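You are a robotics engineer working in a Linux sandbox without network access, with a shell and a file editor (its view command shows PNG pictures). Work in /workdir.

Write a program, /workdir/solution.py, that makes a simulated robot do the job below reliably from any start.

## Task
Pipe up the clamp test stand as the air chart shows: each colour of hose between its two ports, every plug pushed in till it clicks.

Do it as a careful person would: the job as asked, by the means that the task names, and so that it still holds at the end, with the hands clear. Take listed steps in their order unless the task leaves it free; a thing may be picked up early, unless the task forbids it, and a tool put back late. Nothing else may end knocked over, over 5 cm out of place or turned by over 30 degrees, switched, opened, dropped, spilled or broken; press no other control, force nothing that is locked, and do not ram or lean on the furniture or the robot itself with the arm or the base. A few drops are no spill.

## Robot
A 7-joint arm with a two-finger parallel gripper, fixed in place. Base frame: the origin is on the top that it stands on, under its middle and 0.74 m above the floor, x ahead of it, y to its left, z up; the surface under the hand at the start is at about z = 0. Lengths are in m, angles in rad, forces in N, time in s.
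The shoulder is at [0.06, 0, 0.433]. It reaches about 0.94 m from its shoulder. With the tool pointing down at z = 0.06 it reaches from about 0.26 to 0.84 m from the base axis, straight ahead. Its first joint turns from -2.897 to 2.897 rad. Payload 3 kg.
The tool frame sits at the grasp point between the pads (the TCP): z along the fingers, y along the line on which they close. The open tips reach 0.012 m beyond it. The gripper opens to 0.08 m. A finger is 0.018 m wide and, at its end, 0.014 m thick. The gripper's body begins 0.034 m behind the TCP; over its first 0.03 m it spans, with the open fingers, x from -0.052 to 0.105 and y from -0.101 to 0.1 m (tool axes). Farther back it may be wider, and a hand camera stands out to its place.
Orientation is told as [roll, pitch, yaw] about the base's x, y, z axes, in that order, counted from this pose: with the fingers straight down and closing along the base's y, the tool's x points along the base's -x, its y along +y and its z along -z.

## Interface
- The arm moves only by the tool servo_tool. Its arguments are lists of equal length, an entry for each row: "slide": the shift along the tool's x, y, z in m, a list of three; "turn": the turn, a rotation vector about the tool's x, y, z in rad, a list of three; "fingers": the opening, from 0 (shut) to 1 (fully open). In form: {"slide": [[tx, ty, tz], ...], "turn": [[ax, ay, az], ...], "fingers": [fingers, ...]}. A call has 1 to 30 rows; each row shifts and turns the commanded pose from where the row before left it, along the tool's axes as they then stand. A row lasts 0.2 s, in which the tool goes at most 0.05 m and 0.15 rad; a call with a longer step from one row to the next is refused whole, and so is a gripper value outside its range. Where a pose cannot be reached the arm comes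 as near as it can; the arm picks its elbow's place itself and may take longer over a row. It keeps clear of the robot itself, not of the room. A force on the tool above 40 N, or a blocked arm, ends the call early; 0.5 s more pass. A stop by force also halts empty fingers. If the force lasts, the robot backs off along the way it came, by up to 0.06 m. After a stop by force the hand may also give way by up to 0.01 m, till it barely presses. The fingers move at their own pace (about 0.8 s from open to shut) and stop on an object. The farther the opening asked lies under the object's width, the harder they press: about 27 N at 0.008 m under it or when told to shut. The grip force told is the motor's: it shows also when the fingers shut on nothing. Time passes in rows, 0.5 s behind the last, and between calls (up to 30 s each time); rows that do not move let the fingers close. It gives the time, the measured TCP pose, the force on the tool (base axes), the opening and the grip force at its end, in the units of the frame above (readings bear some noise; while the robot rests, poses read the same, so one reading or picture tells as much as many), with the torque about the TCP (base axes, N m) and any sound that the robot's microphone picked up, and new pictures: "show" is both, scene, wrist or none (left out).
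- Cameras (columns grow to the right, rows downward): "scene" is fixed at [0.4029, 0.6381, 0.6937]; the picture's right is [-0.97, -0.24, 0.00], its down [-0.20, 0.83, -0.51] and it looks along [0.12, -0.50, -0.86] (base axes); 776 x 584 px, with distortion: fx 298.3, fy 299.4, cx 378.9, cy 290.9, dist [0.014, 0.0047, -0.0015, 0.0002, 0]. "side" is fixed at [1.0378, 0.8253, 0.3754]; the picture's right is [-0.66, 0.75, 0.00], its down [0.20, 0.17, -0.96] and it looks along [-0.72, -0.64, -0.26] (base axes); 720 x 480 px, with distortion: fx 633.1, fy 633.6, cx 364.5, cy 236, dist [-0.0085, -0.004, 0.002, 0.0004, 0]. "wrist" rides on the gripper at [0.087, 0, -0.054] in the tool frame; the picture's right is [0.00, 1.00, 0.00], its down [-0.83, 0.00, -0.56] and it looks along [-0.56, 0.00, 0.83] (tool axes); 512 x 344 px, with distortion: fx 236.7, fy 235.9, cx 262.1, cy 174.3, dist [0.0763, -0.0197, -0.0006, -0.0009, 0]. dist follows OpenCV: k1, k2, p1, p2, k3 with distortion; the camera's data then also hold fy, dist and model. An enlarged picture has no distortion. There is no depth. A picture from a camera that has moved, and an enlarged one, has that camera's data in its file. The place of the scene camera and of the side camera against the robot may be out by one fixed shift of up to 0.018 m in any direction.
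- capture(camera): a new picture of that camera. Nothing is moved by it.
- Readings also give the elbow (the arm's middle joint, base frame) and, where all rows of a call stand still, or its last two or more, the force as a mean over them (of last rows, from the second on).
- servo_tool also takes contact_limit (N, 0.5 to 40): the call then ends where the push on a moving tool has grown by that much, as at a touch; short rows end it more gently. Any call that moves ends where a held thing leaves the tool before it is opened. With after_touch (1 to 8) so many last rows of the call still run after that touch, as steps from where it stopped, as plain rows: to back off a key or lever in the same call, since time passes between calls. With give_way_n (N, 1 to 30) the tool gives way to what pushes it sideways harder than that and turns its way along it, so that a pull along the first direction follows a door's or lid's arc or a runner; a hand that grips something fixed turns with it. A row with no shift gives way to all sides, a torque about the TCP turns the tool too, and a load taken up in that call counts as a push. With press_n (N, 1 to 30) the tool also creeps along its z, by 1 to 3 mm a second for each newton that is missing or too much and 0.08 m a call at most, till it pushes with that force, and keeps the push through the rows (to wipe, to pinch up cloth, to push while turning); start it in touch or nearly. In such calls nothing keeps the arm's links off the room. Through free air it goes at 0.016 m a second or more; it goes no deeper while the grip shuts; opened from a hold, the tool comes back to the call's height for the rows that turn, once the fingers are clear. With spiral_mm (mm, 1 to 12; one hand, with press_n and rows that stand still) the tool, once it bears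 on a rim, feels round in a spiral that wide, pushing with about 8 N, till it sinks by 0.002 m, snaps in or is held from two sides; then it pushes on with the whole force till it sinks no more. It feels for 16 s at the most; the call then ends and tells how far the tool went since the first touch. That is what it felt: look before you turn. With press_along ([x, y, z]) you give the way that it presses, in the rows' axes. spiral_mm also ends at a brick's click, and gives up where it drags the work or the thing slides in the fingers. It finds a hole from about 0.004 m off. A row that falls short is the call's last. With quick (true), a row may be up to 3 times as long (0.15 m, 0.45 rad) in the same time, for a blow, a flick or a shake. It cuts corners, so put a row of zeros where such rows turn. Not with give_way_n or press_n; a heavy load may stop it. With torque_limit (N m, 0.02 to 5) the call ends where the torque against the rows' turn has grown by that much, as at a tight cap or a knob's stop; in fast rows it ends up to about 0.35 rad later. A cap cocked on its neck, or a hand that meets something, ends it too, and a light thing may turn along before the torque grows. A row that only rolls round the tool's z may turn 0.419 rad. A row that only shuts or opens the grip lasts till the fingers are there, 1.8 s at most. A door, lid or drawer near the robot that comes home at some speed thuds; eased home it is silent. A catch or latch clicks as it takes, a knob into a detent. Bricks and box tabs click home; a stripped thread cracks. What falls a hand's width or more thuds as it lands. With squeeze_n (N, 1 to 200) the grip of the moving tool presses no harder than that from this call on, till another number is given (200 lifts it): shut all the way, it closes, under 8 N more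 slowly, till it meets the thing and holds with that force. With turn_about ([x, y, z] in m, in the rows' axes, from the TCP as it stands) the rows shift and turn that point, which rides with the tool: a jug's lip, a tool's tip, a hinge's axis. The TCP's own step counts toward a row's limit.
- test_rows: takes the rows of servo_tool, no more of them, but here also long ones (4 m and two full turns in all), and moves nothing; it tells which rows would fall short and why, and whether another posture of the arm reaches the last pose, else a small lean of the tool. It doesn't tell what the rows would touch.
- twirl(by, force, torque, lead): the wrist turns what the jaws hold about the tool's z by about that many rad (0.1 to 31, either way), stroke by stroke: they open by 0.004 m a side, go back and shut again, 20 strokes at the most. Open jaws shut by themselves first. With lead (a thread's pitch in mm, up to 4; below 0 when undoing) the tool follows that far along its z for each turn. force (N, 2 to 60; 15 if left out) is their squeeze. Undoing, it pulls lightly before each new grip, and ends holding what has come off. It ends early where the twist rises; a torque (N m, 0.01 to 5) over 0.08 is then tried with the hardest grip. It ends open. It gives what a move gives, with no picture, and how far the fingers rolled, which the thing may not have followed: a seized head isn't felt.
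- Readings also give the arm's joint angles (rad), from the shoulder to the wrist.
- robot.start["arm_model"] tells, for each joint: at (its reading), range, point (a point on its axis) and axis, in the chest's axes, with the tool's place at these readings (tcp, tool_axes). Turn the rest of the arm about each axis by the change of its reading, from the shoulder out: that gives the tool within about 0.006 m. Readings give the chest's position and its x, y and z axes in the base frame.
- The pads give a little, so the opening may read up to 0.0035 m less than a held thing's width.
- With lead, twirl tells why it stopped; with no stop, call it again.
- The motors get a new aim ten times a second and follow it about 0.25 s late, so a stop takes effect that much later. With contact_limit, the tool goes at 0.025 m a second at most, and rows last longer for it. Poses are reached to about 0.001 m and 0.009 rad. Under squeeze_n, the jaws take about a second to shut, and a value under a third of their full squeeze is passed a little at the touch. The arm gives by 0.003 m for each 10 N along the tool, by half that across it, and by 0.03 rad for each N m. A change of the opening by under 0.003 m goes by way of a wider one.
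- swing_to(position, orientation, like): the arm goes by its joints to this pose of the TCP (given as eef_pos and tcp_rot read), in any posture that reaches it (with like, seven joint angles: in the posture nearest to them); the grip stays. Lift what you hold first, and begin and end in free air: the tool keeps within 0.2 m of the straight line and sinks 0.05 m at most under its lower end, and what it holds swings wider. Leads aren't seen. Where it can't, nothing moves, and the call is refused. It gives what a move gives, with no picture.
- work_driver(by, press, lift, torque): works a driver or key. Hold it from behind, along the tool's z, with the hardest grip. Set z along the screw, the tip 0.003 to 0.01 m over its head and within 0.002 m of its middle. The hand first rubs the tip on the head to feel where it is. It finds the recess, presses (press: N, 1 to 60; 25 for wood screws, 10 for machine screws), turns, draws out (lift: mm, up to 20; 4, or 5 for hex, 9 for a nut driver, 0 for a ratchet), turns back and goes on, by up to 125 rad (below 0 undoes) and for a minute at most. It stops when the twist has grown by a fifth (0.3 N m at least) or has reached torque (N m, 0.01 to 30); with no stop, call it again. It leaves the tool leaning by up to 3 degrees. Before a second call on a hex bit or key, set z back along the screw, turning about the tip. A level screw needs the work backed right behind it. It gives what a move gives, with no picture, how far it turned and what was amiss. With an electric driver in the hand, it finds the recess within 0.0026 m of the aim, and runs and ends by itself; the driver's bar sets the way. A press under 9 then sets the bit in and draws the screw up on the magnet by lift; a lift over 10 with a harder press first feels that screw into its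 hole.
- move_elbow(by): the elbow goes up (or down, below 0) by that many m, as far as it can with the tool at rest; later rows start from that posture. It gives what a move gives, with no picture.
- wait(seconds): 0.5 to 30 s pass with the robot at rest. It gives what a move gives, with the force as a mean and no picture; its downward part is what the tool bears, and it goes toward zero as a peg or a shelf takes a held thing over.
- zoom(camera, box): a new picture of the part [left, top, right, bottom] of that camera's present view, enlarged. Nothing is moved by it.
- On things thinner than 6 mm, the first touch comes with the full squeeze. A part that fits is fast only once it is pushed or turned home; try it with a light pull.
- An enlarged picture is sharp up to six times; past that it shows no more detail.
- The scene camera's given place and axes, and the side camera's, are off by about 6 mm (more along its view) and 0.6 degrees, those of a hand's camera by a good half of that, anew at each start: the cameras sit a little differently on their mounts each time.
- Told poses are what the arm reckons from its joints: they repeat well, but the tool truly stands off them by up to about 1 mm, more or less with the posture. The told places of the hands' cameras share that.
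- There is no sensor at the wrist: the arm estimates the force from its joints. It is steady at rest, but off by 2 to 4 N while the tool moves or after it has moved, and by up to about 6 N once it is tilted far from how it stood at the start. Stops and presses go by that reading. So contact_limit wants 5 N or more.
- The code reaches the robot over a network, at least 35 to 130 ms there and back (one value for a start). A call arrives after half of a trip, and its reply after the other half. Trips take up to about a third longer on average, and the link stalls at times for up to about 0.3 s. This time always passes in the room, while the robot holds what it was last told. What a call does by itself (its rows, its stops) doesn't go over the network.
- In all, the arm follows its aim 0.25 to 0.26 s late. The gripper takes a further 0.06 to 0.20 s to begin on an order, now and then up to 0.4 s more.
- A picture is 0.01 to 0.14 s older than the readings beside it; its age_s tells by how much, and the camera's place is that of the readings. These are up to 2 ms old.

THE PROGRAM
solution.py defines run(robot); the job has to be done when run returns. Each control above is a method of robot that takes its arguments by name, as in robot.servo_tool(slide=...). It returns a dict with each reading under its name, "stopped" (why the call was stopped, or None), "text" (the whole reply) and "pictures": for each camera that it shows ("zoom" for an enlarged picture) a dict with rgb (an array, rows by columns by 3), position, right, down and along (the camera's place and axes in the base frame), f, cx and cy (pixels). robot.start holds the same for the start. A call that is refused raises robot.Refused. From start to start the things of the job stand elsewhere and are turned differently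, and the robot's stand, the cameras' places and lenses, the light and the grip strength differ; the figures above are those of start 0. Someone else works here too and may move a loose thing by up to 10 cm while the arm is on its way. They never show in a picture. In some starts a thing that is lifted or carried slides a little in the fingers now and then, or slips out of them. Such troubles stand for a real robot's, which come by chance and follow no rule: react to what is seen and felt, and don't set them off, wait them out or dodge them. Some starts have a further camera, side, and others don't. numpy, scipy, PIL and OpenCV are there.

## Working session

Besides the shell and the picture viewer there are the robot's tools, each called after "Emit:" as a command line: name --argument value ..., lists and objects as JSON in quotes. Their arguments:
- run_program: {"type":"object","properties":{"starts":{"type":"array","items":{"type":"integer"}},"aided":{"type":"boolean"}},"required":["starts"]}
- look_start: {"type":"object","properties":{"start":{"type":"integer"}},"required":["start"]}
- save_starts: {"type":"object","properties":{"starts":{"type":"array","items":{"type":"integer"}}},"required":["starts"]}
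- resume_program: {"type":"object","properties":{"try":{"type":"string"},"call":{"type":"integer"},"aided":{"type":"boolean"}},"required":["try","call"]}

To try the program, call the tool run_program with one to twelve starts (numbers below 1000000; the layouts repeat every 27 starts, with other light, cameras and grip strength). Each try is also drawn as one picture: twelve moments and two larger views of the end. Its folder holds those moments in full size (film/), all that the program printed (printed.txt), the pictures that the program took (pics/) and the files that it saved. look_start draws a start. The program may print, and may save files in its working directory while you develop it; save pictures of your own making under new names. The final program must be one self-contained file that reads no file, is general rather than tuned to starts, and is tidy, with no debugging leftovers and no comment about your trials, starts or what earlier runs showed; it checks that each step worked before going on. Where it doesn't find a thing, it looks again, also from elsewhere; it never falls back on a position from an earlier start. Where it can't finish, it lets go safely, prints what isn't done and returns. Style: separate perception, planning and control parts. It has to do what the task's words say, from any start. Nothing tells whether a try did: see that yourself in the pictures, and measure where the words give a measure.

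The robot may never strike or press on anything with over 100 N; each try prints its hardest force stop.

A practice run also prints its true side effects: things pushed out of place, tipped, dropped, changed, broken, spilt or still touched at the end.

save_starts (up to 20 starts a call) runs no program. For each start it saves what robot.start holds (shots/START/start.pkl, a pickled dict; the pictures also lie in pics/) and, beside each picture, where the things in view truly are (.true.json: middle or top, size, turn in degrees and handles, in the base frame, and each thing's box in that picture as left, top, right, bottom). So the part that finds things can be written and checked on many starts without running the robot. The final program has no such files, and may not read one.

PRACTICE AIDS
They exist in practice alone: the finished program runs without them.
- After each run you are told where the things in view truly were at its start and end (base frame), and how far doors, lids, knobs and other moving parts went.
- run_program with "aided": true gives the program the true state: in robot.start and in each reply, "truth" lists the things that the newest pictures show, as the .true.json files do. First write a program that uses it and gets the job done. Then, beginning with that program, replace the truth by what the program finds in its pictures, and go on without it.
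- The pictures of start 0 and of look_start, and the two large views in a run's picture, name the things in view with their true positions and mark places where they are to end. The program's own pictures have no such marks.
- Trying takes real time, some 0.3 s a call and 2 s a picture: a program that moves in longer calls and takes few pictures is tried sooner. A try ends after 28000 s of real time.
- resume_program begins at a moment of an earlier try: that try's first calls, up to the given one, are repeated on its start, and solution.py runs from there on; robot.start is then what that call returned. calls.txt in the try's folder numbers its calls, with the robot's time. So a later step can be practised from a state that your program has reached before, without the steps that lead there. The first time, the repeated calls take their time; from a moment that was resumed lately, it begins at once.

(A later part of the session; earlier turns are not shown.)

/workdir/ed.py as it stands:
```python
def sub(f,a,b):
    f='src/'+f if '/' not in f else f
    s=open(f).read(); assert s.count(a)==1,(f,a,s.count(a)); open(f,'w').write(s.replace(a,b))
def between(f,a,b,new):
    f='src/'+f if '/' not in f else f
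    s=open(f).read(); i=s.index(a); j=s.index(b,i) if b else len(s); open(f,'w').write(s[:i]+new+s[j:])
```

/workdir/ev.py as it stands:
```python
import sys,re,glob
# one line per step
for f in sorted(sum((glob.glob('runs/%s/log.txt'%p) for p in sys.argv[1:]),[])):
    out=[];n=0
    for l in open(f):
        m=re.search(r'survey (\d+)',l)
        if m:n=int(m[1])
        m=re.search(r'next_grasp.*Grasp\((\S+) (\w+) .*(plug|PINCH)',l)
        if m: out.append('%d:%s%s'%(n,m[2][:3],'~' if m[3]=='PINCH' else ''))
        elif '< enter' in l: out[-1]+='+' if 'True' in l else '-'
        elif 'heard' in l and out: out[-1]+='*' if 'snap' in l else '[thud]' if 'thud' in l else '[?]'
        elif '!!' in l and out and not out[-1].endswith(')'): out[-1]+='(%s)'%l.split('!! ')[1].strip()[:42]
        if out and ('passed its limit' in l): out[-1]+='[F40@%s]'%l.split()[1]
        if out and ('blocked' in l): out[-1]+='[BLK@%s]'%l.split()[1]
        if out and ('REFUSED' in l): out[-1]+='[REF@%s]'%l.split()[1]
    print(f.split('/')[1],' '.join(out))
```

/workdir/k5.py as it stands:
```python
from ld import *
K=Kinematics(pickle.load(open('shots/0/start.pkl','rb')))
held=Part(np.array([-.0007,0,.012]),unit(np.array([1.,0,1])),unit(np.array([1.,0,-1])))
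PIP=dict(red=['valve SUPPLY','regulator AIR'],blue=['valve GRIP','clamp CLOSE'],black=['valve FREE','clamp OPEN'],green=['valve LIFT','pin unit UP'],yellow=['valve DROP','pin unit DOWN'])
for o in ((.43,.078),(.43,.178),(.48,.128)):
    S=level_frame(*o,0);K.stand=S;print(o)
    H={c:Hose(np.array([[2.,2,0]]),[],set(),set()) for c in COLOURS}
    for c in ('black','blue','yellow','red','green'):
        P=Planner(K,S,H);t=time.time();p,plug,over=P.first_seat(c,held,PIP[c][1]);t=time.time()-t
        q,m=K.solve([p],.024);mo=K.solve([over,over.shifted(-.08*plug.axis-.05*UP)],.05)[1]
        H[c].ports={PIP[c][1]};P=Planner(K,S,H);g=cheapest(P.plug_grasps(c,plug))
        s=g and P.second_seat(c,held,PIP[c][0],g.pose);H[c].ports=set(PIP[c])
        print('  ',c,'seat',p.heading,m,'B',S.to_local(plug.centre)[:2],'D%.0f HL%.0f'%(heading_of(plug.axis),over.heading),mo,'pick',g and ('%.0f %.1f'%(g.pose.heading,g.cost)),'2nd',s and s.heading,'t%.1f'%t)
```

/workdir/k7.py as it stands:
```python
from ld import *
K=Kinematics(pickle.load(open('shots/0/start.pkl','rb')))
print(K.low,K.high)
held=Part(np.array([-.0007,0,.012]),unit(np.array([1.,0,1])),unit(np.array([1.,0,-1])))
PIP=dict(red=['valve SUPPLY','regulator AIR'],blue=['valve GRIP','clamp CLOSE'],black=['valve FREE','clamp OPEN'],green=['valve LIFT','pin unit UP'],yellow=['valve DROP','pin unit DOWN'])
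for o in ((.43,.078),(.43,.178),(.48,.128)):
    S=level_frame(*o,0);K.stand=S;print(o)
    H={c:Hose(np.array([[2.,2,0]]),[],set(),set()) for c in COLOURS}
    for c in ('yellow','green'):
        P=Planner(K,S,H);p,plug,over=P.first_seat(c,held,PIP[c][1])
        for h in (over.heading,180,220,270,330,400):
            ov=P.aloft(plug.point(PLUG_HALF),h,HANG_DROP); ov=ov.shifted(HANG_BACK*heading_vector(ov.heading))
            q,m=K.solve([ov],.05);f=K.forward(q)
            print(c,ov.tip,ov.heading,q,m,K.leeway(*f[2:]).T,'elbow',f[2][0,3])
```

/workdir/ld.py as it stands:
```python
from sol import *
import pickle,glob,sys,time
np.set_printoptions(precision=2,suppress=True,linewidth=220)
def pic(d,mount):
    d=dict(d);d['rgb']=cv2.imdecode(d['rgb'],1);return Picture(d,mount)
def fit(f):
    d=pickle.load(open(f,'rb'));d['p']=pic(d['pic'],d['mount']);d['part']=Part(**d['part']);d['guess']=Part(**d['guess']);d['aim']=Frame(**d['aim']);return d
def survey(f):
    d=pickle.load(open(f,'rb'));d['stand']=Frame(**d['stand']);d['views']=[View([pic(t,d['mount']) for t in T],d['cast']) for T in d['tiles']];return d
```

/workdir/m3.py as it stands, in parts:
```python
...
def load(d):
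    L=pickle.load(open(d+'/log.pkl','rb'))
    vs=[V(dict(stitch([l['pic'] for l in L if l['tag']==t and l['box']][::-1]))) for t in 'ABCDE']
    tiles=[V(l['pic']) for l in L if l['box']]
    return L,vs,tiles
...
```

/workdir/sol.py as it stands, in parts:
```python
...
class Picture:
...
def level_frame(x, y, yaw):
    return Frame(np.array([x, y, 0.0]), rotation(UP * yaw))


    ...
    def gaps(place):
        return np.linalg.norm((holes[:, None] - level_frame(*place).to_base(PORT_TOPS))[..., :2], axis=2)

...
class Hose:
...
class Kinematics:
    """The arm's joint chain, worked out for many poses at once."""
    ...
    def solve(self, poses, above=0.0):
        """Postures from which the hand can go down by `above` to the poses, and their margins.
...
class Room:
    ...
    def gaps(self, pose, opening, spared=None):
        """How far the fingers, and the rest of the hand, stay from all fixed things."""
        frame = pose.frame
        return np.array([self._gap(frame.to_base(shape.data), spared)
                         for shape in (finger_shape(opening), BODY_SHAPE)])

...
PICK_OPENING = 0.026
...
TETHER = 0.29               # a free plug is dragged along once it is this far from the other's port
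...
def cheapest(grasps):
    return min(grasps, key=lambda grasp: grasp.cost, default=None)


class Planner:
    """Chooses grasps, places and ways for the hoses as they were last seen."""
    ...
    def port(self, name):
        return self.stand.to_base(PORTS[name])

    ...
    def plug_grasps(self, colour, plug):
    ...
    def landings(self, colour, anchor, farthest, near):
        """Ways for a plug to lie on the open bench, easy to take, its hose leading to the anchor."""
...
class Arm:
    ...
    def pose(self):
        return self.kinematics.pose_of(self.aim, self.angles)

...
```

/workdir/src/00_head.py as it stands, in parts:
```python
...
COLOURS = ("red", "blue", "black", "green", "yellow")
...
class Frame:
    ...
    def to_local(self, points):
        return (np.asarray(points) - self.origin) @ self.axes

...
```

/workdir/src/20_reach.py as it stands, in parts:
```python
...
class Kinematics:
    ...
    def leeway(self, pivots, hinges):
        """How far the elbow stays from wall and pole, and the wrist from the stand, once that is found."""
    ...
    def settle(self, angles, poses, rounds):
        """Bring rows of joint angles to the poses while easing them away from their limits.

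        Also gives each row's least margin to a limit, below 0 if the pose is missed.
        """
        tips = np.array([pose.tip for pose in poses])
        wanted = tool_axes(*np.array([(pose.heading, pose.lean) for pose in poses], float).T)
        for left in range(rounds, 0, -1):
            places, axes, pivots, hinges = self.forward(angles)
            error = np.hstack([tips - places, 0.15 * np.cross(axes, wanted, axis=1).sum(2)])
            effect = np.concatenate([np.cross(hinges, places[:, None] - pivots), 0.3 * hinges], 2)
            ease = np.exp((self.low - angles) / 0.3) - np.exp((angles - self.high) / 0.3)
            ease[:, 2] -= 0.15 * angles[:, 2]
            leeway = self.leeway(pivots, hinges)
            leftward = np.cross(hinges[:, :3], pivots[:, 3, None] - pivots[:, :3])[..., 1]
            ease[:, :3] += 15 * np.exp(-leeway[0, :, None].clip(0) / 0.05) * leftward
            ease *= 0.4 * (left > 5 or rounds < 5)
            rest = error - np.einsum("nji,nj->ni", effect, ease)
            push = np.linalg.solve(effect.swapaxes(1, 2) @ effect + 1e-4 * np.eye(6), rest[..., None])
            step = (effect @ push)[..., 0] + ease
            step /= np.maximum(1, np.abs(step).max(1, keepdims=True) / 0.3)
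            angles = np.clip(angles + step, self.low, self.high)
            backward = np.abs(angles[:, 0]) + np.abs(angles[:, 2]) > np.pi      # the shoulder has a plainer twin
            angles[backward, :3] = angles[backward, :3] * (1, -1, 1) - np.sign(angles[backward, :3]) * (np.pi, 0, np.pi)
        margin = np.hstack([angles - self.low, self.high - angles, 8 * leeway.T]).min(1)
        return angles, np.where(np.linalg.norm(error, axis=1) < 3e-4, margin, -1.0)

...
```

```bash
cd /workdir && python - <<'E'
from ed import *
sub('20_reach.py','''            leftward = np.cross(hinges[:, :3], pivots[:, 3, None] - pivots[:, :3])[..., 1]
            ease[:, :3] += 15 * np.exp(-leeway[0, :, None].clip(0) / 0.05) * leftward
''','''            sway = np.cross(hinges[:, :3], pivots[:, 3, None] - pivots[:, :3])
            leftward, forward = 15 * np.exp(-leeway[:2, :, None].clip(0) / 0.05)
            ease[:, :3] += leftward * sway[..., 1] + forward * sway[..., 0]
''')
E
./build.sh; python k7.py; python k5.py
```

```text
[-2.86 -1.73 -2.86  0.1  -2.86 -0.58 -3.65] [2.86 1.73 2.86 3.04 2.86 3.12 2.08]
(0.43, 0.078)
yellow [0.28 0.33 0.4 ] 128.02879801837264 [[ 0.83 -0.49  0.13  2.51  0.07  1.13  1.82]] [0.25] [[0.13 0.1  0.54]] elbow [-0.   -0.05  0.75]
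yellow [0.26 0.28 0.4 ] 180.0 [[ 0.82 -0.66  0.12  2.63  0.08  1.17  0.88]] [0.31] [[0.09 0.11 0.53]] elbow [-0.04 -0.09  0.73]
yellow [0.27 0.25 0.4 ] 220.0 [[ 0.69 -0.74  0.15  2.68  0.11  1.2   0.07]] [0.26] [[0.09 0.1  0.52]] elbow [-0.06 -0.09  0.72]
yellow [0.31 0.23 0.4 ] 270.0 [[ 0.67 -0.67  0.05  2.64  0.04  1.17 -0.87]] [0.3] [[0.1  0.1  0.52]] elbow [-0.05 -0.08  0.73]
yellow [0.36 0.26 0.4 ] 330.0 [[ 0.8  -0.49 -0.09  2.5  -0.05  1.12 -1.88]] [0.44] [[0.12 0.12 0.53]] elbow [ 0.01 -0.06  0.75]
yellow [0.36 0.32 0.4 ] 400.0 [[ 1.1  -0.37 -0.26  2.39 -0.1   1.11 -2.93]] [0.56] [[0.14 0.14 0.54]] elbow [ 0.06 -0.04  0.76]
green [0.27 0.33 0.4 ] 129.32685966815274 [[ 0.85 -0.5   0.14  2.51  0.07  1.13  1.82]] [0.25] [[0.13 0.1  0.54]] elbow [-0.   -0.05  0.75]
green [0.25 0.29 0.4 ] 180.0 [[ 0.83 -0.66  0.13  2.63  0.09  1.17  0.9 ]] [0.31] [[0.09 0.11 0.53]] elbow [-0.04 -0.09  0.73]
green [0.27 0.25 0.4 ] 220.0 [[ 0.7  -0.74  0.16  2.68  0.12  1.2   0.08]] [0.26] [[0.09 0.1  0.53]] elbow [-0.07 -0.09  0.72]
green [0.31 0.23 0.4 ] 270.0 [[ 0.68 -0.68  0.07  2.65  0.05  1.18 -0.86]] [0.29] [[0.1  0.1  0.52]] elbow [-0.05 -0.08  0.73]
green [0.35 0.26 0.4 ] 330.0 [[ 0.81 -0.49 -0.08  2.51 -0.04  1.13 -1.86]] [0.44] [[0.12 0.12 0.53]] elbow [ 0.01 -0.06  0.75]
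green [0.35 0.32 0.4 ] 400.0 [[ 1.12 -0.37 -0.26  2.4  -0.1   1.11 -2.91]] [0.56] [[0.14 0.14 0.54]] elbow [ 0.06 -0.05  0.76]
(0.43, 0.178)
yellow [0.13 0.36 0.4 ] 152.67461171824766 [[ 0.65 -0.73  0.63  2.56  0.43  1.24  1.48]] [0.18] [[0.02 0.06 0.53]] elbow [-0.1  -0.06  0.71]
yellow [0.12 0.34 0.4 ] 180.0 [[ 0.48 -0.94  0.74  2.6   0.59  1.37  0.84]] [0.17] [[0.03 0.05 0.53]] elbow [-0.16 -0.05  0.67]
yellow [0.14 0.3  0.4 ] 220.0 [[ 0.37 -1.11  0.74  2.66  0.65  1.48 -0.01]] [0.27] [[0.04 0.04 0.53]] elbow [-0.2  -0.04  0.63]
yellow [0.18 0.28 0.4 ] 270.0 [[ 0.37 -1.03  0.64  2.69  0.55  1.41 -0.93]] [0.24] [[0.04 0.04 0.52]] elbow [-0.18 -0.04  0.65]
yellow [0.23 0.31 0.4 ] 330.0 [[ 0.53 -0.73  0.48  2.61  0.33  1.22 -1.84]] [0.29] [[0.04 0.05 0.52]] elbow [-0.09 -0.05  0.72]
yellow [0.22 0.37 0.4 ] 400.0 [[ 0.83 -0.48  0.3   2.48  0.15  1.13 -2.81]] [0.34] [[0.04 0.09 0.53]] elbow [-0.01 -0.04  0.75]
green [0.15 0.41 0.4 ] 159.12822805603048 [[ 1.07 -0.43  0.26  2.44  0.12  1.12  1.62]] [0.32] [[0.04 0.1  0.53]] elbow [ 0.01 -0.04  0.75]
green [0.14 0.39 0.4 ] 180.0 [[ 0.95 -0.52  0.36  2.5   0.19  1.14  1.19]] [0.21] [[0.03 0.1  0.53]] elbow [-0.02 -0.06  0.75]
green [0.16 0.35 0.4 ] 220.0 [[ 0.66 -0.7   0.56  2.57  0.38  1.22  0.27]] [0.2] [[0.03 0.06 0.53]] elbow [-0.09 -0.06  0.72]
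green [0.2  0.33 0.4 ] 270.0 [[ 0.6  -0.69  0.5   2.58  0.34  1.21 -0.69]] [0.26] [[0.03 0.06 0.52]] elbow [-0.08 -0.05  0.72]
green [0.25 0.36 0.4 ] 330.0 [[ 0.76 -0.47  0.3   2.47  0.15  1.13 -1.65]] [0.39] [[0.05 0.08 0.53]] elbow [-0.01 -0.03  0.75]
green [0.24 0.42 0.4 ] 400.0 [[ 1.22 -0.28 -0.05  2.32 -0.02  1.1  -2.66]] [0.59] [[0.07 0.13 0.54]] elbow [ 0.06 -0.01  0.76]
(0.48, 0.128)
yellow [0.21 0.37 0.4 ] 140.82100651832366 [[ 0.93 -0.47  0.23  2.48  0.11  1.12  1.77]] [0.29] [[0.09 0.1  0.54]] elbow [ 0.   -0.05  0.75]
yellow [0.2  0.34 0.4 ] 180.0 [[ 0.85 -0.61  0.29  2.58  0.18  1.16  1.02]] [0.36] [[0.06 0.1  0.53]] elbow [-0.03 -0.07  0.74]
yellow [0.21 0.3  0.4 ] 220.0 [[ 0.67 -0.73  0.37  2.64  0.26  1.21  0.16]] [0.3] [[0.06 0.08 0.53]] elbow [-0.08 -0.07  0.72]
yellow [0.26 0.28 0.4 ] 270.0 [[ 0.64 -0.69  0.29  2.63  0.19  1.19 -0.78]] [0.31] [[0.07 0.08 0.52]] elbow [-0.07 -0.07  0.73]
yellow [0.3  0.31 0.4 ] 330.0 [[ 0.79 -0.49  0.11  2.51  0.06  1.12 -1.76]] [0.44] [[0.08 0.1  0.53]] elbow [-0.   -0.05  0.75]
yellow [0.3  0.37 0.4 ] 400.0 [[ 1.15 -0.34 -0.13  2.37 -0.05  1.1  -2.8 ]] [0.58] [[0.1  0.13 0.54]] elbow [ 0.06 -0.03  0.76]
green [0.23 0.37 0.4 ] 147.678074772002 [[ 0.96 -0.46  0.16  2.48  0.08  1.12  1.63]] [0.42] [[0.08 0.11 0.54]] elbow [ 0.01 -0.05  0.75]
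green [0.22 0.34 0.4 ] 180.0 [[ 0.86 -0.57  0.23  2.56  0.14  1.15  1.01]] [0.39] [[0.07 0.1  0.53]] elbow [-0.02 -0.07  0.74]
green [0.23 0.3  0.4 ] 220.0 [[ 0.7  -0.68  0.31  2.62  0.21  1.19  0.16]] [0.32] [[0.06 0.08 0.53]] elbow [-0.06 -0.07  0.73]
green [0.28 0.28 0.4 ] 270.0 [[ 0.66 -0.64  0.23  2.6   0.15  1.17 -0.78]] [0.34] [[0.07 0.08 0.52]] elbow [-0.05 -0.06  0.73]
green [0.32 0.31 0.4 ] 330.0 [[ 0.8  -0.45  0.06  2.47  0.03  1.12 -1.78]] [0.48] [[0.09 0.1  0.53]] elbow [ 0.01 -0.04  0.75]
green [0.32 0.37 0.4 ] 400.0 [[ 1.14 -0.3  -0.16  2.34 -0.05  1.1  -2.83]] [0.62] [[0.11 0.13 0.54]] elbow [ 0.07 -0.02  0.76]
(0.43, 0.078)
   black seat 148.0 [0.12] B [0.2 0.2] D96 HL397 [0.44 0.36] pick 96 0.0 2nd 136.0 t1.1
   blue seat 388.0 [0.37] B [0.05 0.18] D109 HL190 [0.61 0.49] pick 109 0.0 2nd 396.0 t1.7
   yellow seat 392.0 [0.11] B [-0.12  0.18] D65 HL128 [0.25 0.15] pick 77 0.8 2nd 112.0 t0.8
   red seat 144.0 [0.38] B [0.23 0.21] D86 HL389 [0.53 0.45] pick 86 0.0 2nd 396.0 t1.1
   green seat 416.0 [0.3] B [-0.12  0.21] D84 HL129 [0.25 0.17] pick 84 0.0 2nd 92.0 t1.5
(0.43, 0.178)
   black seat 152.0 [0.18] B [0.18 0.2 ] D101 HL406 [0.43 0.34] pick 101 0.0 2nd 136.0 t1.2
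   blue seat 388.0 [0.37] B [0.05 0.18] D109 HL190 [0.82 0.66] pick 109 0.0 2nd 396.0 t1.5
   yellow seat 392.0 [0.23] B [-0.25  0.14] D92 HL153 [0.18 0.15] pick None 2nd None t0.6
   red seat 144.0 [0.36] B [0.2  0.21] D93 HL403 [0.46 0.37] pick 93 0.0 2nd 396.0 t1.2
   green seat 416.0 [0.43] B [-0.22  0.2 ] D106 HL155 [0.35 0.22] pick 106 0.0 2nd 448.0 t1.2
(0.48, 0.128)
   black seat 152.0 [0.22] B [0.18 0.2 ] D101 HL400 [0.44 0.36] pick 101 0.0 2nd 136.0 t1.0
   blue seat 388.0 [0.35] B [0.05 0.18] D109 HL190 [0.84 0.7 ] pick 109 0.0 2nd 396.0 t1.2
   yellow seat 392.0 [0.29] B [-0.22  0.21] D86 HL141 [0.29 0.19] pick 86 0.8 2nd 116.0 t0.9
   red seat 144.0 [0.4] B [0.2  0.21] D93 HL400 [0.44 0.36] pick 93 0.0 2nd 396.0 t1.0
   green seat 416.0 [0.49] B [-0.2   0.21] D100 HL144 [0.36 0.23] pick 100 0.0 2nd 92.0 t1.5
```

```bash
cd /workdir && cat > k8.py <<'E'
from ld import *
K=Kinematics(pickle.load(open('shots/0/start.pkl','rb')))
for o in ((.43,.178),(.43,.128),(.43,.078),(.48,.078)):
    S=level_frame(*o,0);K.stand=S;print(o)
    H={c:Hose(np.array([[2.,2,0]]),[],set(),set()) for c in COLOURS}
    P=Planner(K,S,H)
    L=sorted(P.landings('yellow',P.port('pin unit DOWN'),TETHER,S.origin),key=lambda g:g.cost)
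    for g in L[:8]:
        q,m=K.solve([g.pose],.04);f=K.forward(q);b=cheapest(P.plug_grasps('yellow',g.plug))
        print(S.to_local(g.plug.centre),'%.2f h%.0f'%(g.cost,g.pose.heading),q,m,K.leeway(*f[2:]).T,P.rooms['yellow'].gaps(g.pose,PICK_OPENING)*1000,b and '%.1f'%b.cost)
E
python k8.py
```

```text
(0.43, 0.178)
[-0.25  0.14  0.01] 6.49 h92 [[ 0.59  0.61  0.31  2.71  2.62  0.81 -0.33]] [0.24] [[0.24 0.28 0.11]] [ 1.15 -2.  ] None
[-0.22  0.16  0.01] 6.56 h86 [[ 0.68  0.6   0.27  2.65  2.73  0.8  -0.25]] [0.13] [[0.25 0.27 0.11]] [ 1.15 -2.  ] None
[-0.22  0.17  0.01] 6.59 h86 [[ 0.74  0.6   0.25  2.63  2.74  0.78 -0.22]] [0.12] [[0.26 0.27 0.12]] [ 1.15 -1.94] None
[-0.22  0.15  0.01] 6.63 h85 [[ 0.62  0.6   0.28  2.68  2.72  0.81 -0.28]] [0.15] [[0.24 0.28 0.11]] [ 1.15 -2.  ] None
[-0.22  0.14  0.01] 6.69 h85 [[ 0.58  0.6   0.29  2.7   2.7   0.82 -0.3 ]] [0.16] [[0.24 0.28 0.11]] [ 1.15 -2.  ] None
[-0.22  0.18  0.01] 6.72 h86 [[ 0.79  0.6   0.22  2.6   2.76  0.77 -0.19]] [0.11] [[0.27 0.26 0.12]] [ 1.15 -1.39] 0.9
[-0.22  0.2   0.01] 7.03 h86 [[ 0.86  0.6   0.19  2.57  2.77  0.76 -0.16]] [0.09] [[0.28 0.25 0.13]] [ 1.15 -0.9 ] 0.8
[-0.2   0.21  0.01] 7.74 h81 [[ 0.94  0.61  0.12  2.52  2.82  0.74 -0.08]] [0.04] [[0.29 0.24 0.14]] [ 1.15 11.05] 0.8
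(0.43, 0.128)
[-0.22  0.14  0.01] 5.83 h85 [[ 0.34  0.62  0.34  2.79  2.58  0.84 -0.42]] [0.25] [[0.24 0.29 0.1 ]] [ 1.15 -2.  ] None
[-0.22  0.15  0.01] 5.89 h85 [[ 0.37  0.62  0.34  2.77  2.61  0.83 -0.4 ]] [0.25] [[0.25 0.28 0.1 ]] [ 1.15 -2.  ] None
[-0.22  0.16  0.01] 6.05 h86 [[ 0.42  0.62  0.35  2.74  2.63  0.82 -0.38]] [0.23] [[0.26 0.28 0.1 ]] [ 1.15 -2.  ] None
[-0.22  0.17  0.01] 6.06 h86 [[ 0.46  0.62  0.34  2.72  2.66  0.81 -0.36]] [0.21] [[0.27 0.28 0.11]] [ 1.15 -2.  ] None
[-0.22  0.18  0.01] 6.08 h86 [[ 0.52  0.61  0.33  2.7   2.68  0.8  -0.33]] [0.18] [[0.28 0.28 0.11]] [ 1.15 -2.  ] None
[-0.22  0.2   0.01] 6.11 h86 [[ 0.58  0.61  0.31  2.67  2.7   0.79 -0.3 ]] [0.17] [[0.29 0.28 0.12]] [ 1.15 -2.  ] None
[-0.22  0.21  0.01] 6.15 h86 [[ 0.64  0.61  0.29  2.65  2.71  0.78 -0.27]] [0.15] [[0.3  0.27 0.13]] [ 1.15 -0.45] None
[-0.2   0.16  0.01] 6.16 h79 [[ 0.41  0.61  0.33  2.73  2.69  0.83 -0.34]] [0.17] [[0.25 0.28 0.1 ]] [ 1.15 -2.  ] None
(0.43, 0.078)
[-0.12  0.18  0.01] 2.82 h65 [[ 0.32  0.6   0.27  2.68  2.75  0.82 -0.26]] [0.11] [[0.28 0.29 0.11]] [ 1.15 11.05] 0.8
[-0.12  0.2   0.01] 2.96 h66 [[ 0.38  0.6   0.25  2.66  2.76  0.81 -0.24]] [0.1] [[0.29 0.29 0.12]] [ 1.15 11.05] 0.8
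[-0.12  0.17  0.01] 3.00 h63 [[ 0.27  0.6   0.28  2.7   2.75  0.83 -0.28]] [0.12] [[0.27 0.29 0.11]] [ 1.15 11.05] 0.8
[-0.12  0.16  0.01] 3.70 h62 [[ 0.22  0.6   0.29  2.72  2.74  0.84 -0.3 ]] [0.13] [[0.26 0.29 0.11]] [ 1.15 11.05] 0.7
[-0.12  0.15  0.01] 3.79 h61 [[ 0.17  0.6   0.29  2.74  2.73  0.86 -0.32]] [0.13] [[0.25 0.29 0.11]] [1.15 5.88] 0.8
[-0.15  0.21  0.01] 3.89 h71 [[ 0.41  0.6   0.28  2.67  2.73  0.8  -0.27]] [0.13] [[0.3  0.29 0.12]] [ 1.15 -0.9 ] 0.8
[-0.15  0.16  0.01] 4.12 h67 [[ 0.19  0.61  0.31  2.75  2.68  0.85 -0.35]] [0.18] [[0.25 0.29 0.1 ]] [ 1.15 -2.  ] 0.9
[-0.15  0.17  0.01] 4.13 h68 [[ 0.24  0.61  0.31  2.73  2.69  0.84 -0.33]] [0.17] [[0.27 0.29 0.11]] [ 1.15 -2.  ] 0.8
(0.48, 0.078)
[-0.17  0.16  0.01] 2.01 h73 [[ 0.27  0.59  0.22  2.69  2.51  0.8  -0.25]] [0.35] [[0.27 0.29 0.11]] [ 1.15 11.05] 0.0
[-0.17  0.15  0.01] 2.03 h72 [[ 0.24  0.59  0.22  2.71  2.49  0.81 -0.25]] [0.33] [[0.26 0.29 0.11]] [ 1.15 11.05] 0.0
[-0.12  0.2   0.01] 2.03 h66 [[ 0.45  0.6   0.15  2.56  2.64  0.75 -0.11]] [0.21] [[0.3  0.29 0.13]] [ 1.15 11.05] 0.2
[-0.15  0.21  0.01] 2.06 h71 [[ 0.46  0.6   0.18  2.57  2.61  0.75 -0.14]] [0.24] [[0.3  0.28 0.13]] [ 1.15 11.05] 0.1
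[-0.1   0.18  0.01] 2.07 h60 [[ 0.45  0.6   0.11  2.53  2.69  0.75 -0.07]] [0.16] [[0.3  0.29 0.13]] [ 1.15 11.05] 0.4
[-0.12  0.18  0.01] 2.08 h65 [[ 0.41  0.6   0.15  2.58  2.64  0.76 -0.13]] [0.21] [[0.29 0.29 0.12]] [ 1.15 11.05] 0.2
[-0.15  0.2   0.01] 2.10 h70 [[ 0.41  0.6   0.19  2.59  2.6   0.76 -0.16]] [0.25] [[0.29 0.29 0.12]] [ 1.15 11.05] 0.0
[-0.17  0.17  0.01] 2.11 h74 [[ 0.31  0.59  0.23  2.67  2.52  0.78 -0.23]] [0.33] [[0.27 0.29 0.11]] [ 1.15 11.05] 0.0
```

```bash
cd /workdir && python - <<'E'
import json,glob
for s in range(27):
    f=glob.glob('shots/%d/pics/*scene*.true.json'%s)[0]
    d=json.load(open(f))
    T=d if isinstance(d,list) else d.get('things',d)
    if s==0: print(json.dumps(T)[:1500])
    for t in T:
        if 'FREE' in t['name']: print(s,t['name'],t.get('centre') or t.get('top'),t.get('yaw'))
E
```

```text
[{"name": "green air hose", "centre": [0.388, 0.358, 0.004], "corners": [[0.588, 0.366, 0.007], [0.189, 0.344, 0.007], [0.189, 0.344, 0.007], [0.588, 0.366, 0.007]], "top_z": 0.007, "box": [333, 318, 494, 348]}, {"name": "green air plug", "centre": [0.609, 0.367, 0.007], "size": [0.014, 0.016, 0.045], "yaw": -87.0, "tilt": 90, "foot_top_z": [-0.003, 0.017], "box": [315, 314, 334, 321]}, {"name": "green air plug", "centre": [0.168, 0.343, 0.007], "size": [0.014, 0.016, 0.045], "yaw": -87.0, "tilt": 90, "foot_top_z": [-0.003, 0.017], "box": [494, 344, 514, 352]}, {"name": "black air hose", "centre": [0.412, 0.282, 0.004], "corners": [[0.609, 0.316, 0.007], [0.216, 0.242, 0.007], [0.216, 0.242, 0.007], [0.609, 0.316, 0.007]], "top_z": 0.007, "box": [331, 300, 486, 309]}, {"name": "black air plug", "centre": [0.629, 0.319, 0.007], "size": [0.014, 0.016, 0.045], "yaw": -80.0, "tilt": 90, "foot_top_z": [-0.003, 0.017], "box": [314, 296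, 332, 303]}, {"name": "black air plug", "centre": [0.196, 0.238, 0.007], "size": [0.014, 0.016, 0.045], "yaw": -79.0, "tilt": 90, "foot_top_z": [-0.003, 0.017], "box": [485, 304, 503, 311]}, {"name": "red air hose", "centre": [0.339, 0.302, 0.004], "corners": [[0.539, 0.319, 0.007], [0.14, 0.29, 0.007], [0.14, 0.29, 0.007], [0.539, 0.319, 0.007]], "top_z": 0.007, "box": [357, 306, 516, 332]}, {"name": "red air plug", "centre": [0.559, 0.32, 0.007], "size": [0.014, 0.016, 0.045], "yaw": -85.0, "tilt": 90, "foot_top_z": [-0.003, 0.017], "box": [340, 30
```

```bash
cd /workdir && python - <<'E'
import json,glob
for s in range(27):
    f=glob.glob('shots/%d/pics/*scene*.true.json'%s)[0]
    T=json.load(open(f))
    if s==0: print([t['name'] for t in T])
    print(s,[(t['name'],t['centre'][:2],t.get('yaw')) for t in T if 'stand' in t['name'] or 'valve' in t['name']][:2])
E
```

```text
Traceback (most recent call last):
  File "<stdin>", line 5, in <module>
TypeError: string indices must be integers, not 'str'
```

```bash
cd /workdir && python - <<'E'
import json,glob
for s in range(27):
    f=glob.glob('shots/%d/pics/*scene*.true.json'%s)[0]
    T=json.load(open(f))['things']
    if s==0: print([t['name'] for t in T])
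    print(s,[(t['name'],t['centre'][:2],t.get('yaw')) for t in T if 'stand' in t['name'] or 'valve' in t['name']][:2])
E
```

```text
['green air hose', 'green air plug', 'green air plug', 'black air hose', 'black air plug', 'black air plug', 'red air hose', 'red air plug', 'red air plug', 'yellow air hose', 'yellow air plug', 'yellow air plug', 'blue air hose', 'blue air plug', 'blue air plug']
0 []
1 []
2 []
3 []
4 []
5 []
6 []
7 []
8 []
9 []
10 []
11 []
12 []
13 []
14 []
15 []
16 []
17 []
18 []
19 []
20 []
21 []
22 []
23 []
24 []
25 []
26 []
```

```bash
cd /workdir && python - <<'E'
import json,glob,pickle,numpy as np
d=json.load(open(glob.glob('shots/0/pics/*scene*.true.json')[0]));print({k:(str(v)[:600] if k!='things' else '') for k,v in d.items()})
seen={}
for f in sorted(glob.glob('runs/0*/s01.pkl')):
    d=pickle.load(open(f,'rb'));n=int(f.split('start')[1].split('/')[0]);print(f,n%27,d['stand']['origin'].round(3),np.degrees(d['stand']['axes'][1,0]).round(1))
E
```

```text
{'time_s': '0.0', 'things': ''}
runs/008_start0/s01.pkl 0 [0.431 0.127 0.   ] 0.0
runs/008_start26/s01.pkl 26 [0.479 0.177 0.   ] -0.1
runs/009_start0/s01.pkl 0 [0.431 0.127 0.   ] -0.0
runs/009_start1/s01.pkl 1 [0.43  0.177 0.   ] -0.0
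runs/009_start26/s01.pkl 26 [0.48  0.177 0.   ] -0.5
runs/009_start3/s01.pkl 3 [0.43  0.127 0.   ] -0.0
runs/009_start4/s01.pkl 4 [0.481 0.177 0.   ] -0.0
runs/009_start5/s01.pkl 5 [0.48  0.177 0.   ] 0.0
runs/011_start27/s01.pkl 0 [0.43  0.126 0.   ] 0.0
runs/011_start30/s01.pkl 3 [0.43  0.128 0.   ] 0.0
runs/011_start53/s01.pkl 26 [0.48  0.177 0.   ] -0.0
runs/011_start55/s01.pkl 1 [0.431 0.177 0.   ] -0.0
runs/011_start6/s01.pkl 6 [0.481 0.126 0.   ] -0.2
runs/011_start8/s01.pkl 8 [0.481 0.177 0.   ] -0.1
```

```bash
cd /workdir && python ev.py '011_start*'; grep -h -E "landing yellow|survey .* yellow .*DOWN|Grasp.*yellow|seat yellow" runs/011_start{30,55,27}/log.txt | cut -c1-260
```

```text
011_start27 1:bla(lay_out a pose is out of reach) 2:red(lay_out a pose is out of reach) 3:red(lay_out a pose is out of reach) 4:red(lay_out a pose is out of reach) 5:red(lay_out a pose is out of reach) 6:bla(plug_in held like this, the plug cannot be) 7:bla(lay_out a pose is out of reach) 8:bla+* 9:bla~ 10:bla+* 11:red(lay_out a pose is out of reach) 12:red(lay_out a pose is out of reach) 13:red+* 14:red+* 15:yel~ 16:yel-+* 17:gre+* 18:gre~ 19:gre[REF@c947][REF@c947][REF@c947][REF@c947][REF@c947](plug_in the arm found no way) 20:gre(take_plug something is in the way of the f) 21:gre[REF@c1031][REF@c1031][REF@c1031][REF@c1031][REF@c1031](plug_in the arm found no way) 22:gre~ 23:gre[REF@c1115][REF@c1115][REF@c1115][REF@c1115][REF@c1115](plug_in the arm found no way) 24:yel~[thud]
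011_start30 1:red+* 2:red~ 3:red+* 4:bla+* 5:bla+* 6:yel[REF@c347][REF@c347][REF@c347](lay_out the arm found no way)[REF@c348][REF@c348] 7:yel+* 8:gre+* 9:gre~ 10:gre[REF@c546][REF@c546][REF@c546][REF@c546][REF@c546](plug_in the arm found no way) 11:gre[REF@c594][REF@c594][REF@c594][REF@c594][REF@c594](plug_in the arm found no way) 12:gre[REF@c640][REF@c640][REF@c640][REF@c640][REF@c640](plug_in the arm found no way) 13:gre~ 14:gre~ 15:gre[REF@c765][REF@c765][REF@c765][REF@c765]+* 16:blu~ 17:yel~ 18:yel~[F40@c896][thud] 19:yel+* 20:blu(lay_out a pose is out of reach) 21:blu+* 22:blu+*
011_start53 1:bla+* 2:bla+* 3:blu+* 4:blu+* 5:yel~ 6:yel+* 7:yel(take_plug something is in the way of the f) 8:yel~ 9:yel[thud](plug_in it slipped out of the fingers) 10:yel~ 11:yel[thud](plug_in it slipped out of the fingers) 12:yel(sight the plug is not properly in the fing) 13:yel[thud](plug_in it slipped out of the fingers) 14:gre+* 15:gre[REF@c760][REF@c760][REF@c760](plug_in the arm found no way) 16:gre+* 17:red~ 18:red+* 19:red~ 20:red+*
011_start55 1:red(lay_out a pose is out of reach) 2:red+* 3:red~(take_hose the fingers missed the hose) 4:red~[thud] 5:red~ 6:red+* 7:bla+* 8:bla+* 9:blu~[F40@c472] 10:blu+* 11:blu~ 12:blu+* 13:yel~ 14:yel+* 15:yel+* 16:gre+* 17:gre~ 18:gre+*
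011_start6 1:red+* 2:red~ 3:red+* 4:bla+*[?][thud] 5:red~[?][thud] 6:bla~ 7:bla~ 8:bla+* 9:red+--+-(plug_in the plug did not go into regulator) 10:blu+* 11:blu+* 12:red~ 13:yel~(take_hose the fingers missed the hose) 14:yel~(take_hose the fingers missed the hose) 15:red~(take_hose the fingers missed the hose) 16:yel~[F40@c817] 17:yel[REF@c861]+* 18:yel~[F40@c911] 19:yel[thud](plug_in it slipped out of the fingers) 20:yel[thud][F40@c999](plug_in it slipped out of the fingers) 21:yel[thud](plug_in it slipped out of the fingers) 22:yel[thud](plug_in it slipped out of the fingers) 23:yel~ 24:yel[thud](plug_in it slipped out of the fingers)
011_start8 1:bla+* 2:bla(take_plug the plug is not where it was see) 3:bla+* 4:red+* 5:red(take_plug there is no room to take the plu) 6:red~ 7:red+* 8:blu+* 9:blu+* 10:yel~ 11:yel+* 12:yel(take_plug something is in the way of the f) 13:yel~ 14:yel+* 15:gre+* 16:gre+*
 360.2 c334 < next_grasp . . -> Grasp(8.8 yellow Pose([0.7908 0.2712 0.0158] h21 l45.0) plug tail 0.00)
 380.3 c346 < landing yellow [0.1881 0.0667 0.0705] 0.290 [0.43   0.1279 0.    ] -> Grasp(5.9 yellow Pose([0.2042 0.2672 0.016 ] h85 l45.0) plug tail 0.00)
 382.7 c347 < landing yellow [0.3768 0.2421 0.006 ] 0.290 [0.43   0.1279 0.    ] -> Grasp(2.1 yellow Pose([0.1877 0.2859 0.016 ] h167 l45.0) plug tail 0.00)
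 409.5 c379 < next_grasp . . -> Grasp(8.8 yellow Pose([0.413  0.2451 0.016 ] h231 l45.0) plug tail 0.00)
 423.4 c389 < landing yellow [0.1881 0.0667 0.0705] 0.290 [0.43   0.1279 0.    ] -> Grasp(5.9 yellow Pose([0.2042 0.2672 0.016 ] h85 l45.0) plug tail 0.00)
 474.6 c437 survey 8 yellow 159 {'pin unit DOWN'}  [0.2   0.251 0.013] h78 t0
 544.0 c494 survey 9 yellow 156 {'pin unit DOWN'}  [0.201 0.252 0.013] h81 t0
 608.5 c533 survey 10 yellow 176 {'pin unit DOWN'}  [0.2   0.251 0.011] h81 t0
 661.7 c580 survey 11 yellow 157 {'pin unit DOWN'}  [0.199 0.252 0.009] h81 t0
 712.2 c627 survey 12 yellow 150 {'pin unit DOWN'}  [0.2   0.251 0.011] h81 t0
 764.2 c674 survey 13 yellow 162 {'pin unit DOWN'}  [0.201 0.251 0.013] h81 t0
 822.5 c713 survey 14 yellow 151 {'pin unit DOWN'}  [0.2   0.252 0.011] h81 t0
 883.1 c752 survey 15 yellow 164 {'pin unit DOWN'}  [0.2   0.252 0.011] h81 t0
 946.5 c805 survey 16 yellow 146 {'pin unit DOWN'}  [0.201 0.252 0.011] h81 t0
1022.6 c849 survey 17 yellow 140 {'pin unit DOWN'}  [0.24  0.276 0.011] h60 t0
1022.6 c849 < next_grasp . . -> Grasp(4.5 yellow Pose([0.2202 0.2463 0.0207] h237 l25.0) PINCH tail 0.06)
1040.6 c857 < landing yellow [0.1881 0.0667 0.1025] 0.310 [0.43   0.1279 0.    ] -> Grasp(6.7 yellow Pose([0.2043 0.2797 0.016 ] h86 l45.0) plug tail 0.00)
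1090.6 c890 survey 18 yellow 207 {'pin unit DOWN'}  [0.205 0.303 0.007] h108 t0
1090.6 c890 < next_grasp . . -> Grasp(6.1 yellow Pose([0.2273 0.2159 0.0158] h245 l25.0) PINCH tail 0.11)
1107.2 c898 < landing yellow [0.1881 0.0667 0.1025] 0.310 [0.43   0.1279 0.    ] -> Grasp(6.8 yellow Pose([0.2283 0.2673 0.016 ] h79 l45.0) plug tail 0.00)
1148.7 c932 survey 19 yellow 189 {'pin unit DOWN'}  [0.279 0.305 0.007] h87 t0
1148.7 c932 < next_grasp . . -> Grasp(0.0 yellow Pose([0.2789 0.2967 0.016 ] h87 l45.0) plug tail 0.00)
 804.7 c654 < next_grasp . . -> Grasp(12.5 yellow Pose([0.3233 0.2792 0.0145] h332 l0.0) PINCH tail 0.06)
 824.3 c662 < landing yellow [0.7145 0.2619 0.006 ] 0.390 [0.3233 0.2792 0.0145] -> Grasp(1.0 yellow Pose([0.3634 0.3843 0.016 ] h161 l45.0) plug tail 0.00)
 859.1 c693 < next_grasp . . -> Grasp(11.2 yellow Pose([0.3827 0.4029 0.016 ] h96 l45.0) plug tail 0.00)
 878.5 c704 < landing yellow [0.1887 0.116  0.0705] 0.290 [0.4308 0.1769 0.    ] -> Grasp(4.2 yellow Pose([0.1811 0.379  0.016 ] h92 l45.0) plug tail 0.00)
 940.9 c750 survey 15 yellow 132 {'pin unit DOWN'}  [0.179 0.372 0.011] h54 t0
 940.9 c750 < next_grasp . . -> Grasp(3.3 yellow Pose([0.1738 0.3654 0.0227] h402 l45.0) plug tail 0.00)
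 792.6 c738 < next_grasp . . -> Grasp(12.5 yellow Pose([0.7145 0.241  0.0157] h212 l0.0) PINCH tail 0.07)
 811.3 c745 < landing yellow [ 0.3989 -0.0191  0.022 ] 0.390 [0.7145 0.241  0.0157] -> Grasp(0.7 yellow Pose([0.6006 0.304  0.016 ] h58 l45.0) plug tail 0.00)
 848.1 c776 < next_grasp . . -> Grasp(8.0 yellow Pose([0.5762 0.3058 0.018 ] h123 l45.0) plug tail 0.00)
 864.5 c786 < landing yellow [0.188  0.0645 0.0705] 0.290 [0.43   0.1257 0.    ] -> Grasp(5.8 yellow Pose([0.2042 0.2525 0.016 ] h85 l45.0) plug tail 0.00)
 924.1 c837 survey 17 yellow 226 {'pin unit DOWN'}  [0.196 0.251 0.013] h87 t0
1000.5 c895 survey 18 yellow 223 {'pin unit DOWN'}  [0.194 0.252 0.007] h90 t0
1067.8 c934 survey 19 yellow 225 {'pin unit DOWN'}  [0.194 0.253 0.007] h90 t0
1122.8 c981 survey 20 yellow 245 {'pin unit DOWN'}  [0.196 0.252 0.011] h90 t0
1158.6 c1017 survey 21 yellow 239 {'pin unit DOWN'}  [0.195 0.252 0.009] h90 t0
1212.4 c1064 survey 22 yellow 239 {'pin unit DOWN'}  [0.197 0.253 0.011] h90 t0
1274.1 c1103 survey 23 yellow 247 {'pin unit DOWN'}  [0.196 0.253 0.009] h90 t0
1324.9 c1148 survey 24 yellow 247 {'pin unit DOWN'}  [0.195 0.253 0.007] h93 t0
1324.9 c1148 < next_grasp . . -> Grasp(5.6 yellow Pose([0.1957 0.2326 0.0207] h268 l25.0) PINCH tail 0.21)
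1344.3 c1156 < landing yellow [0.188  0.0645 0.1025] 0.310 [0.43   0.1257 0.    ] -> Grasp(6.4 yellow Pose([0.2043 0.2775 0.016 ] h86 l45.0) plug tail 0.00)
```

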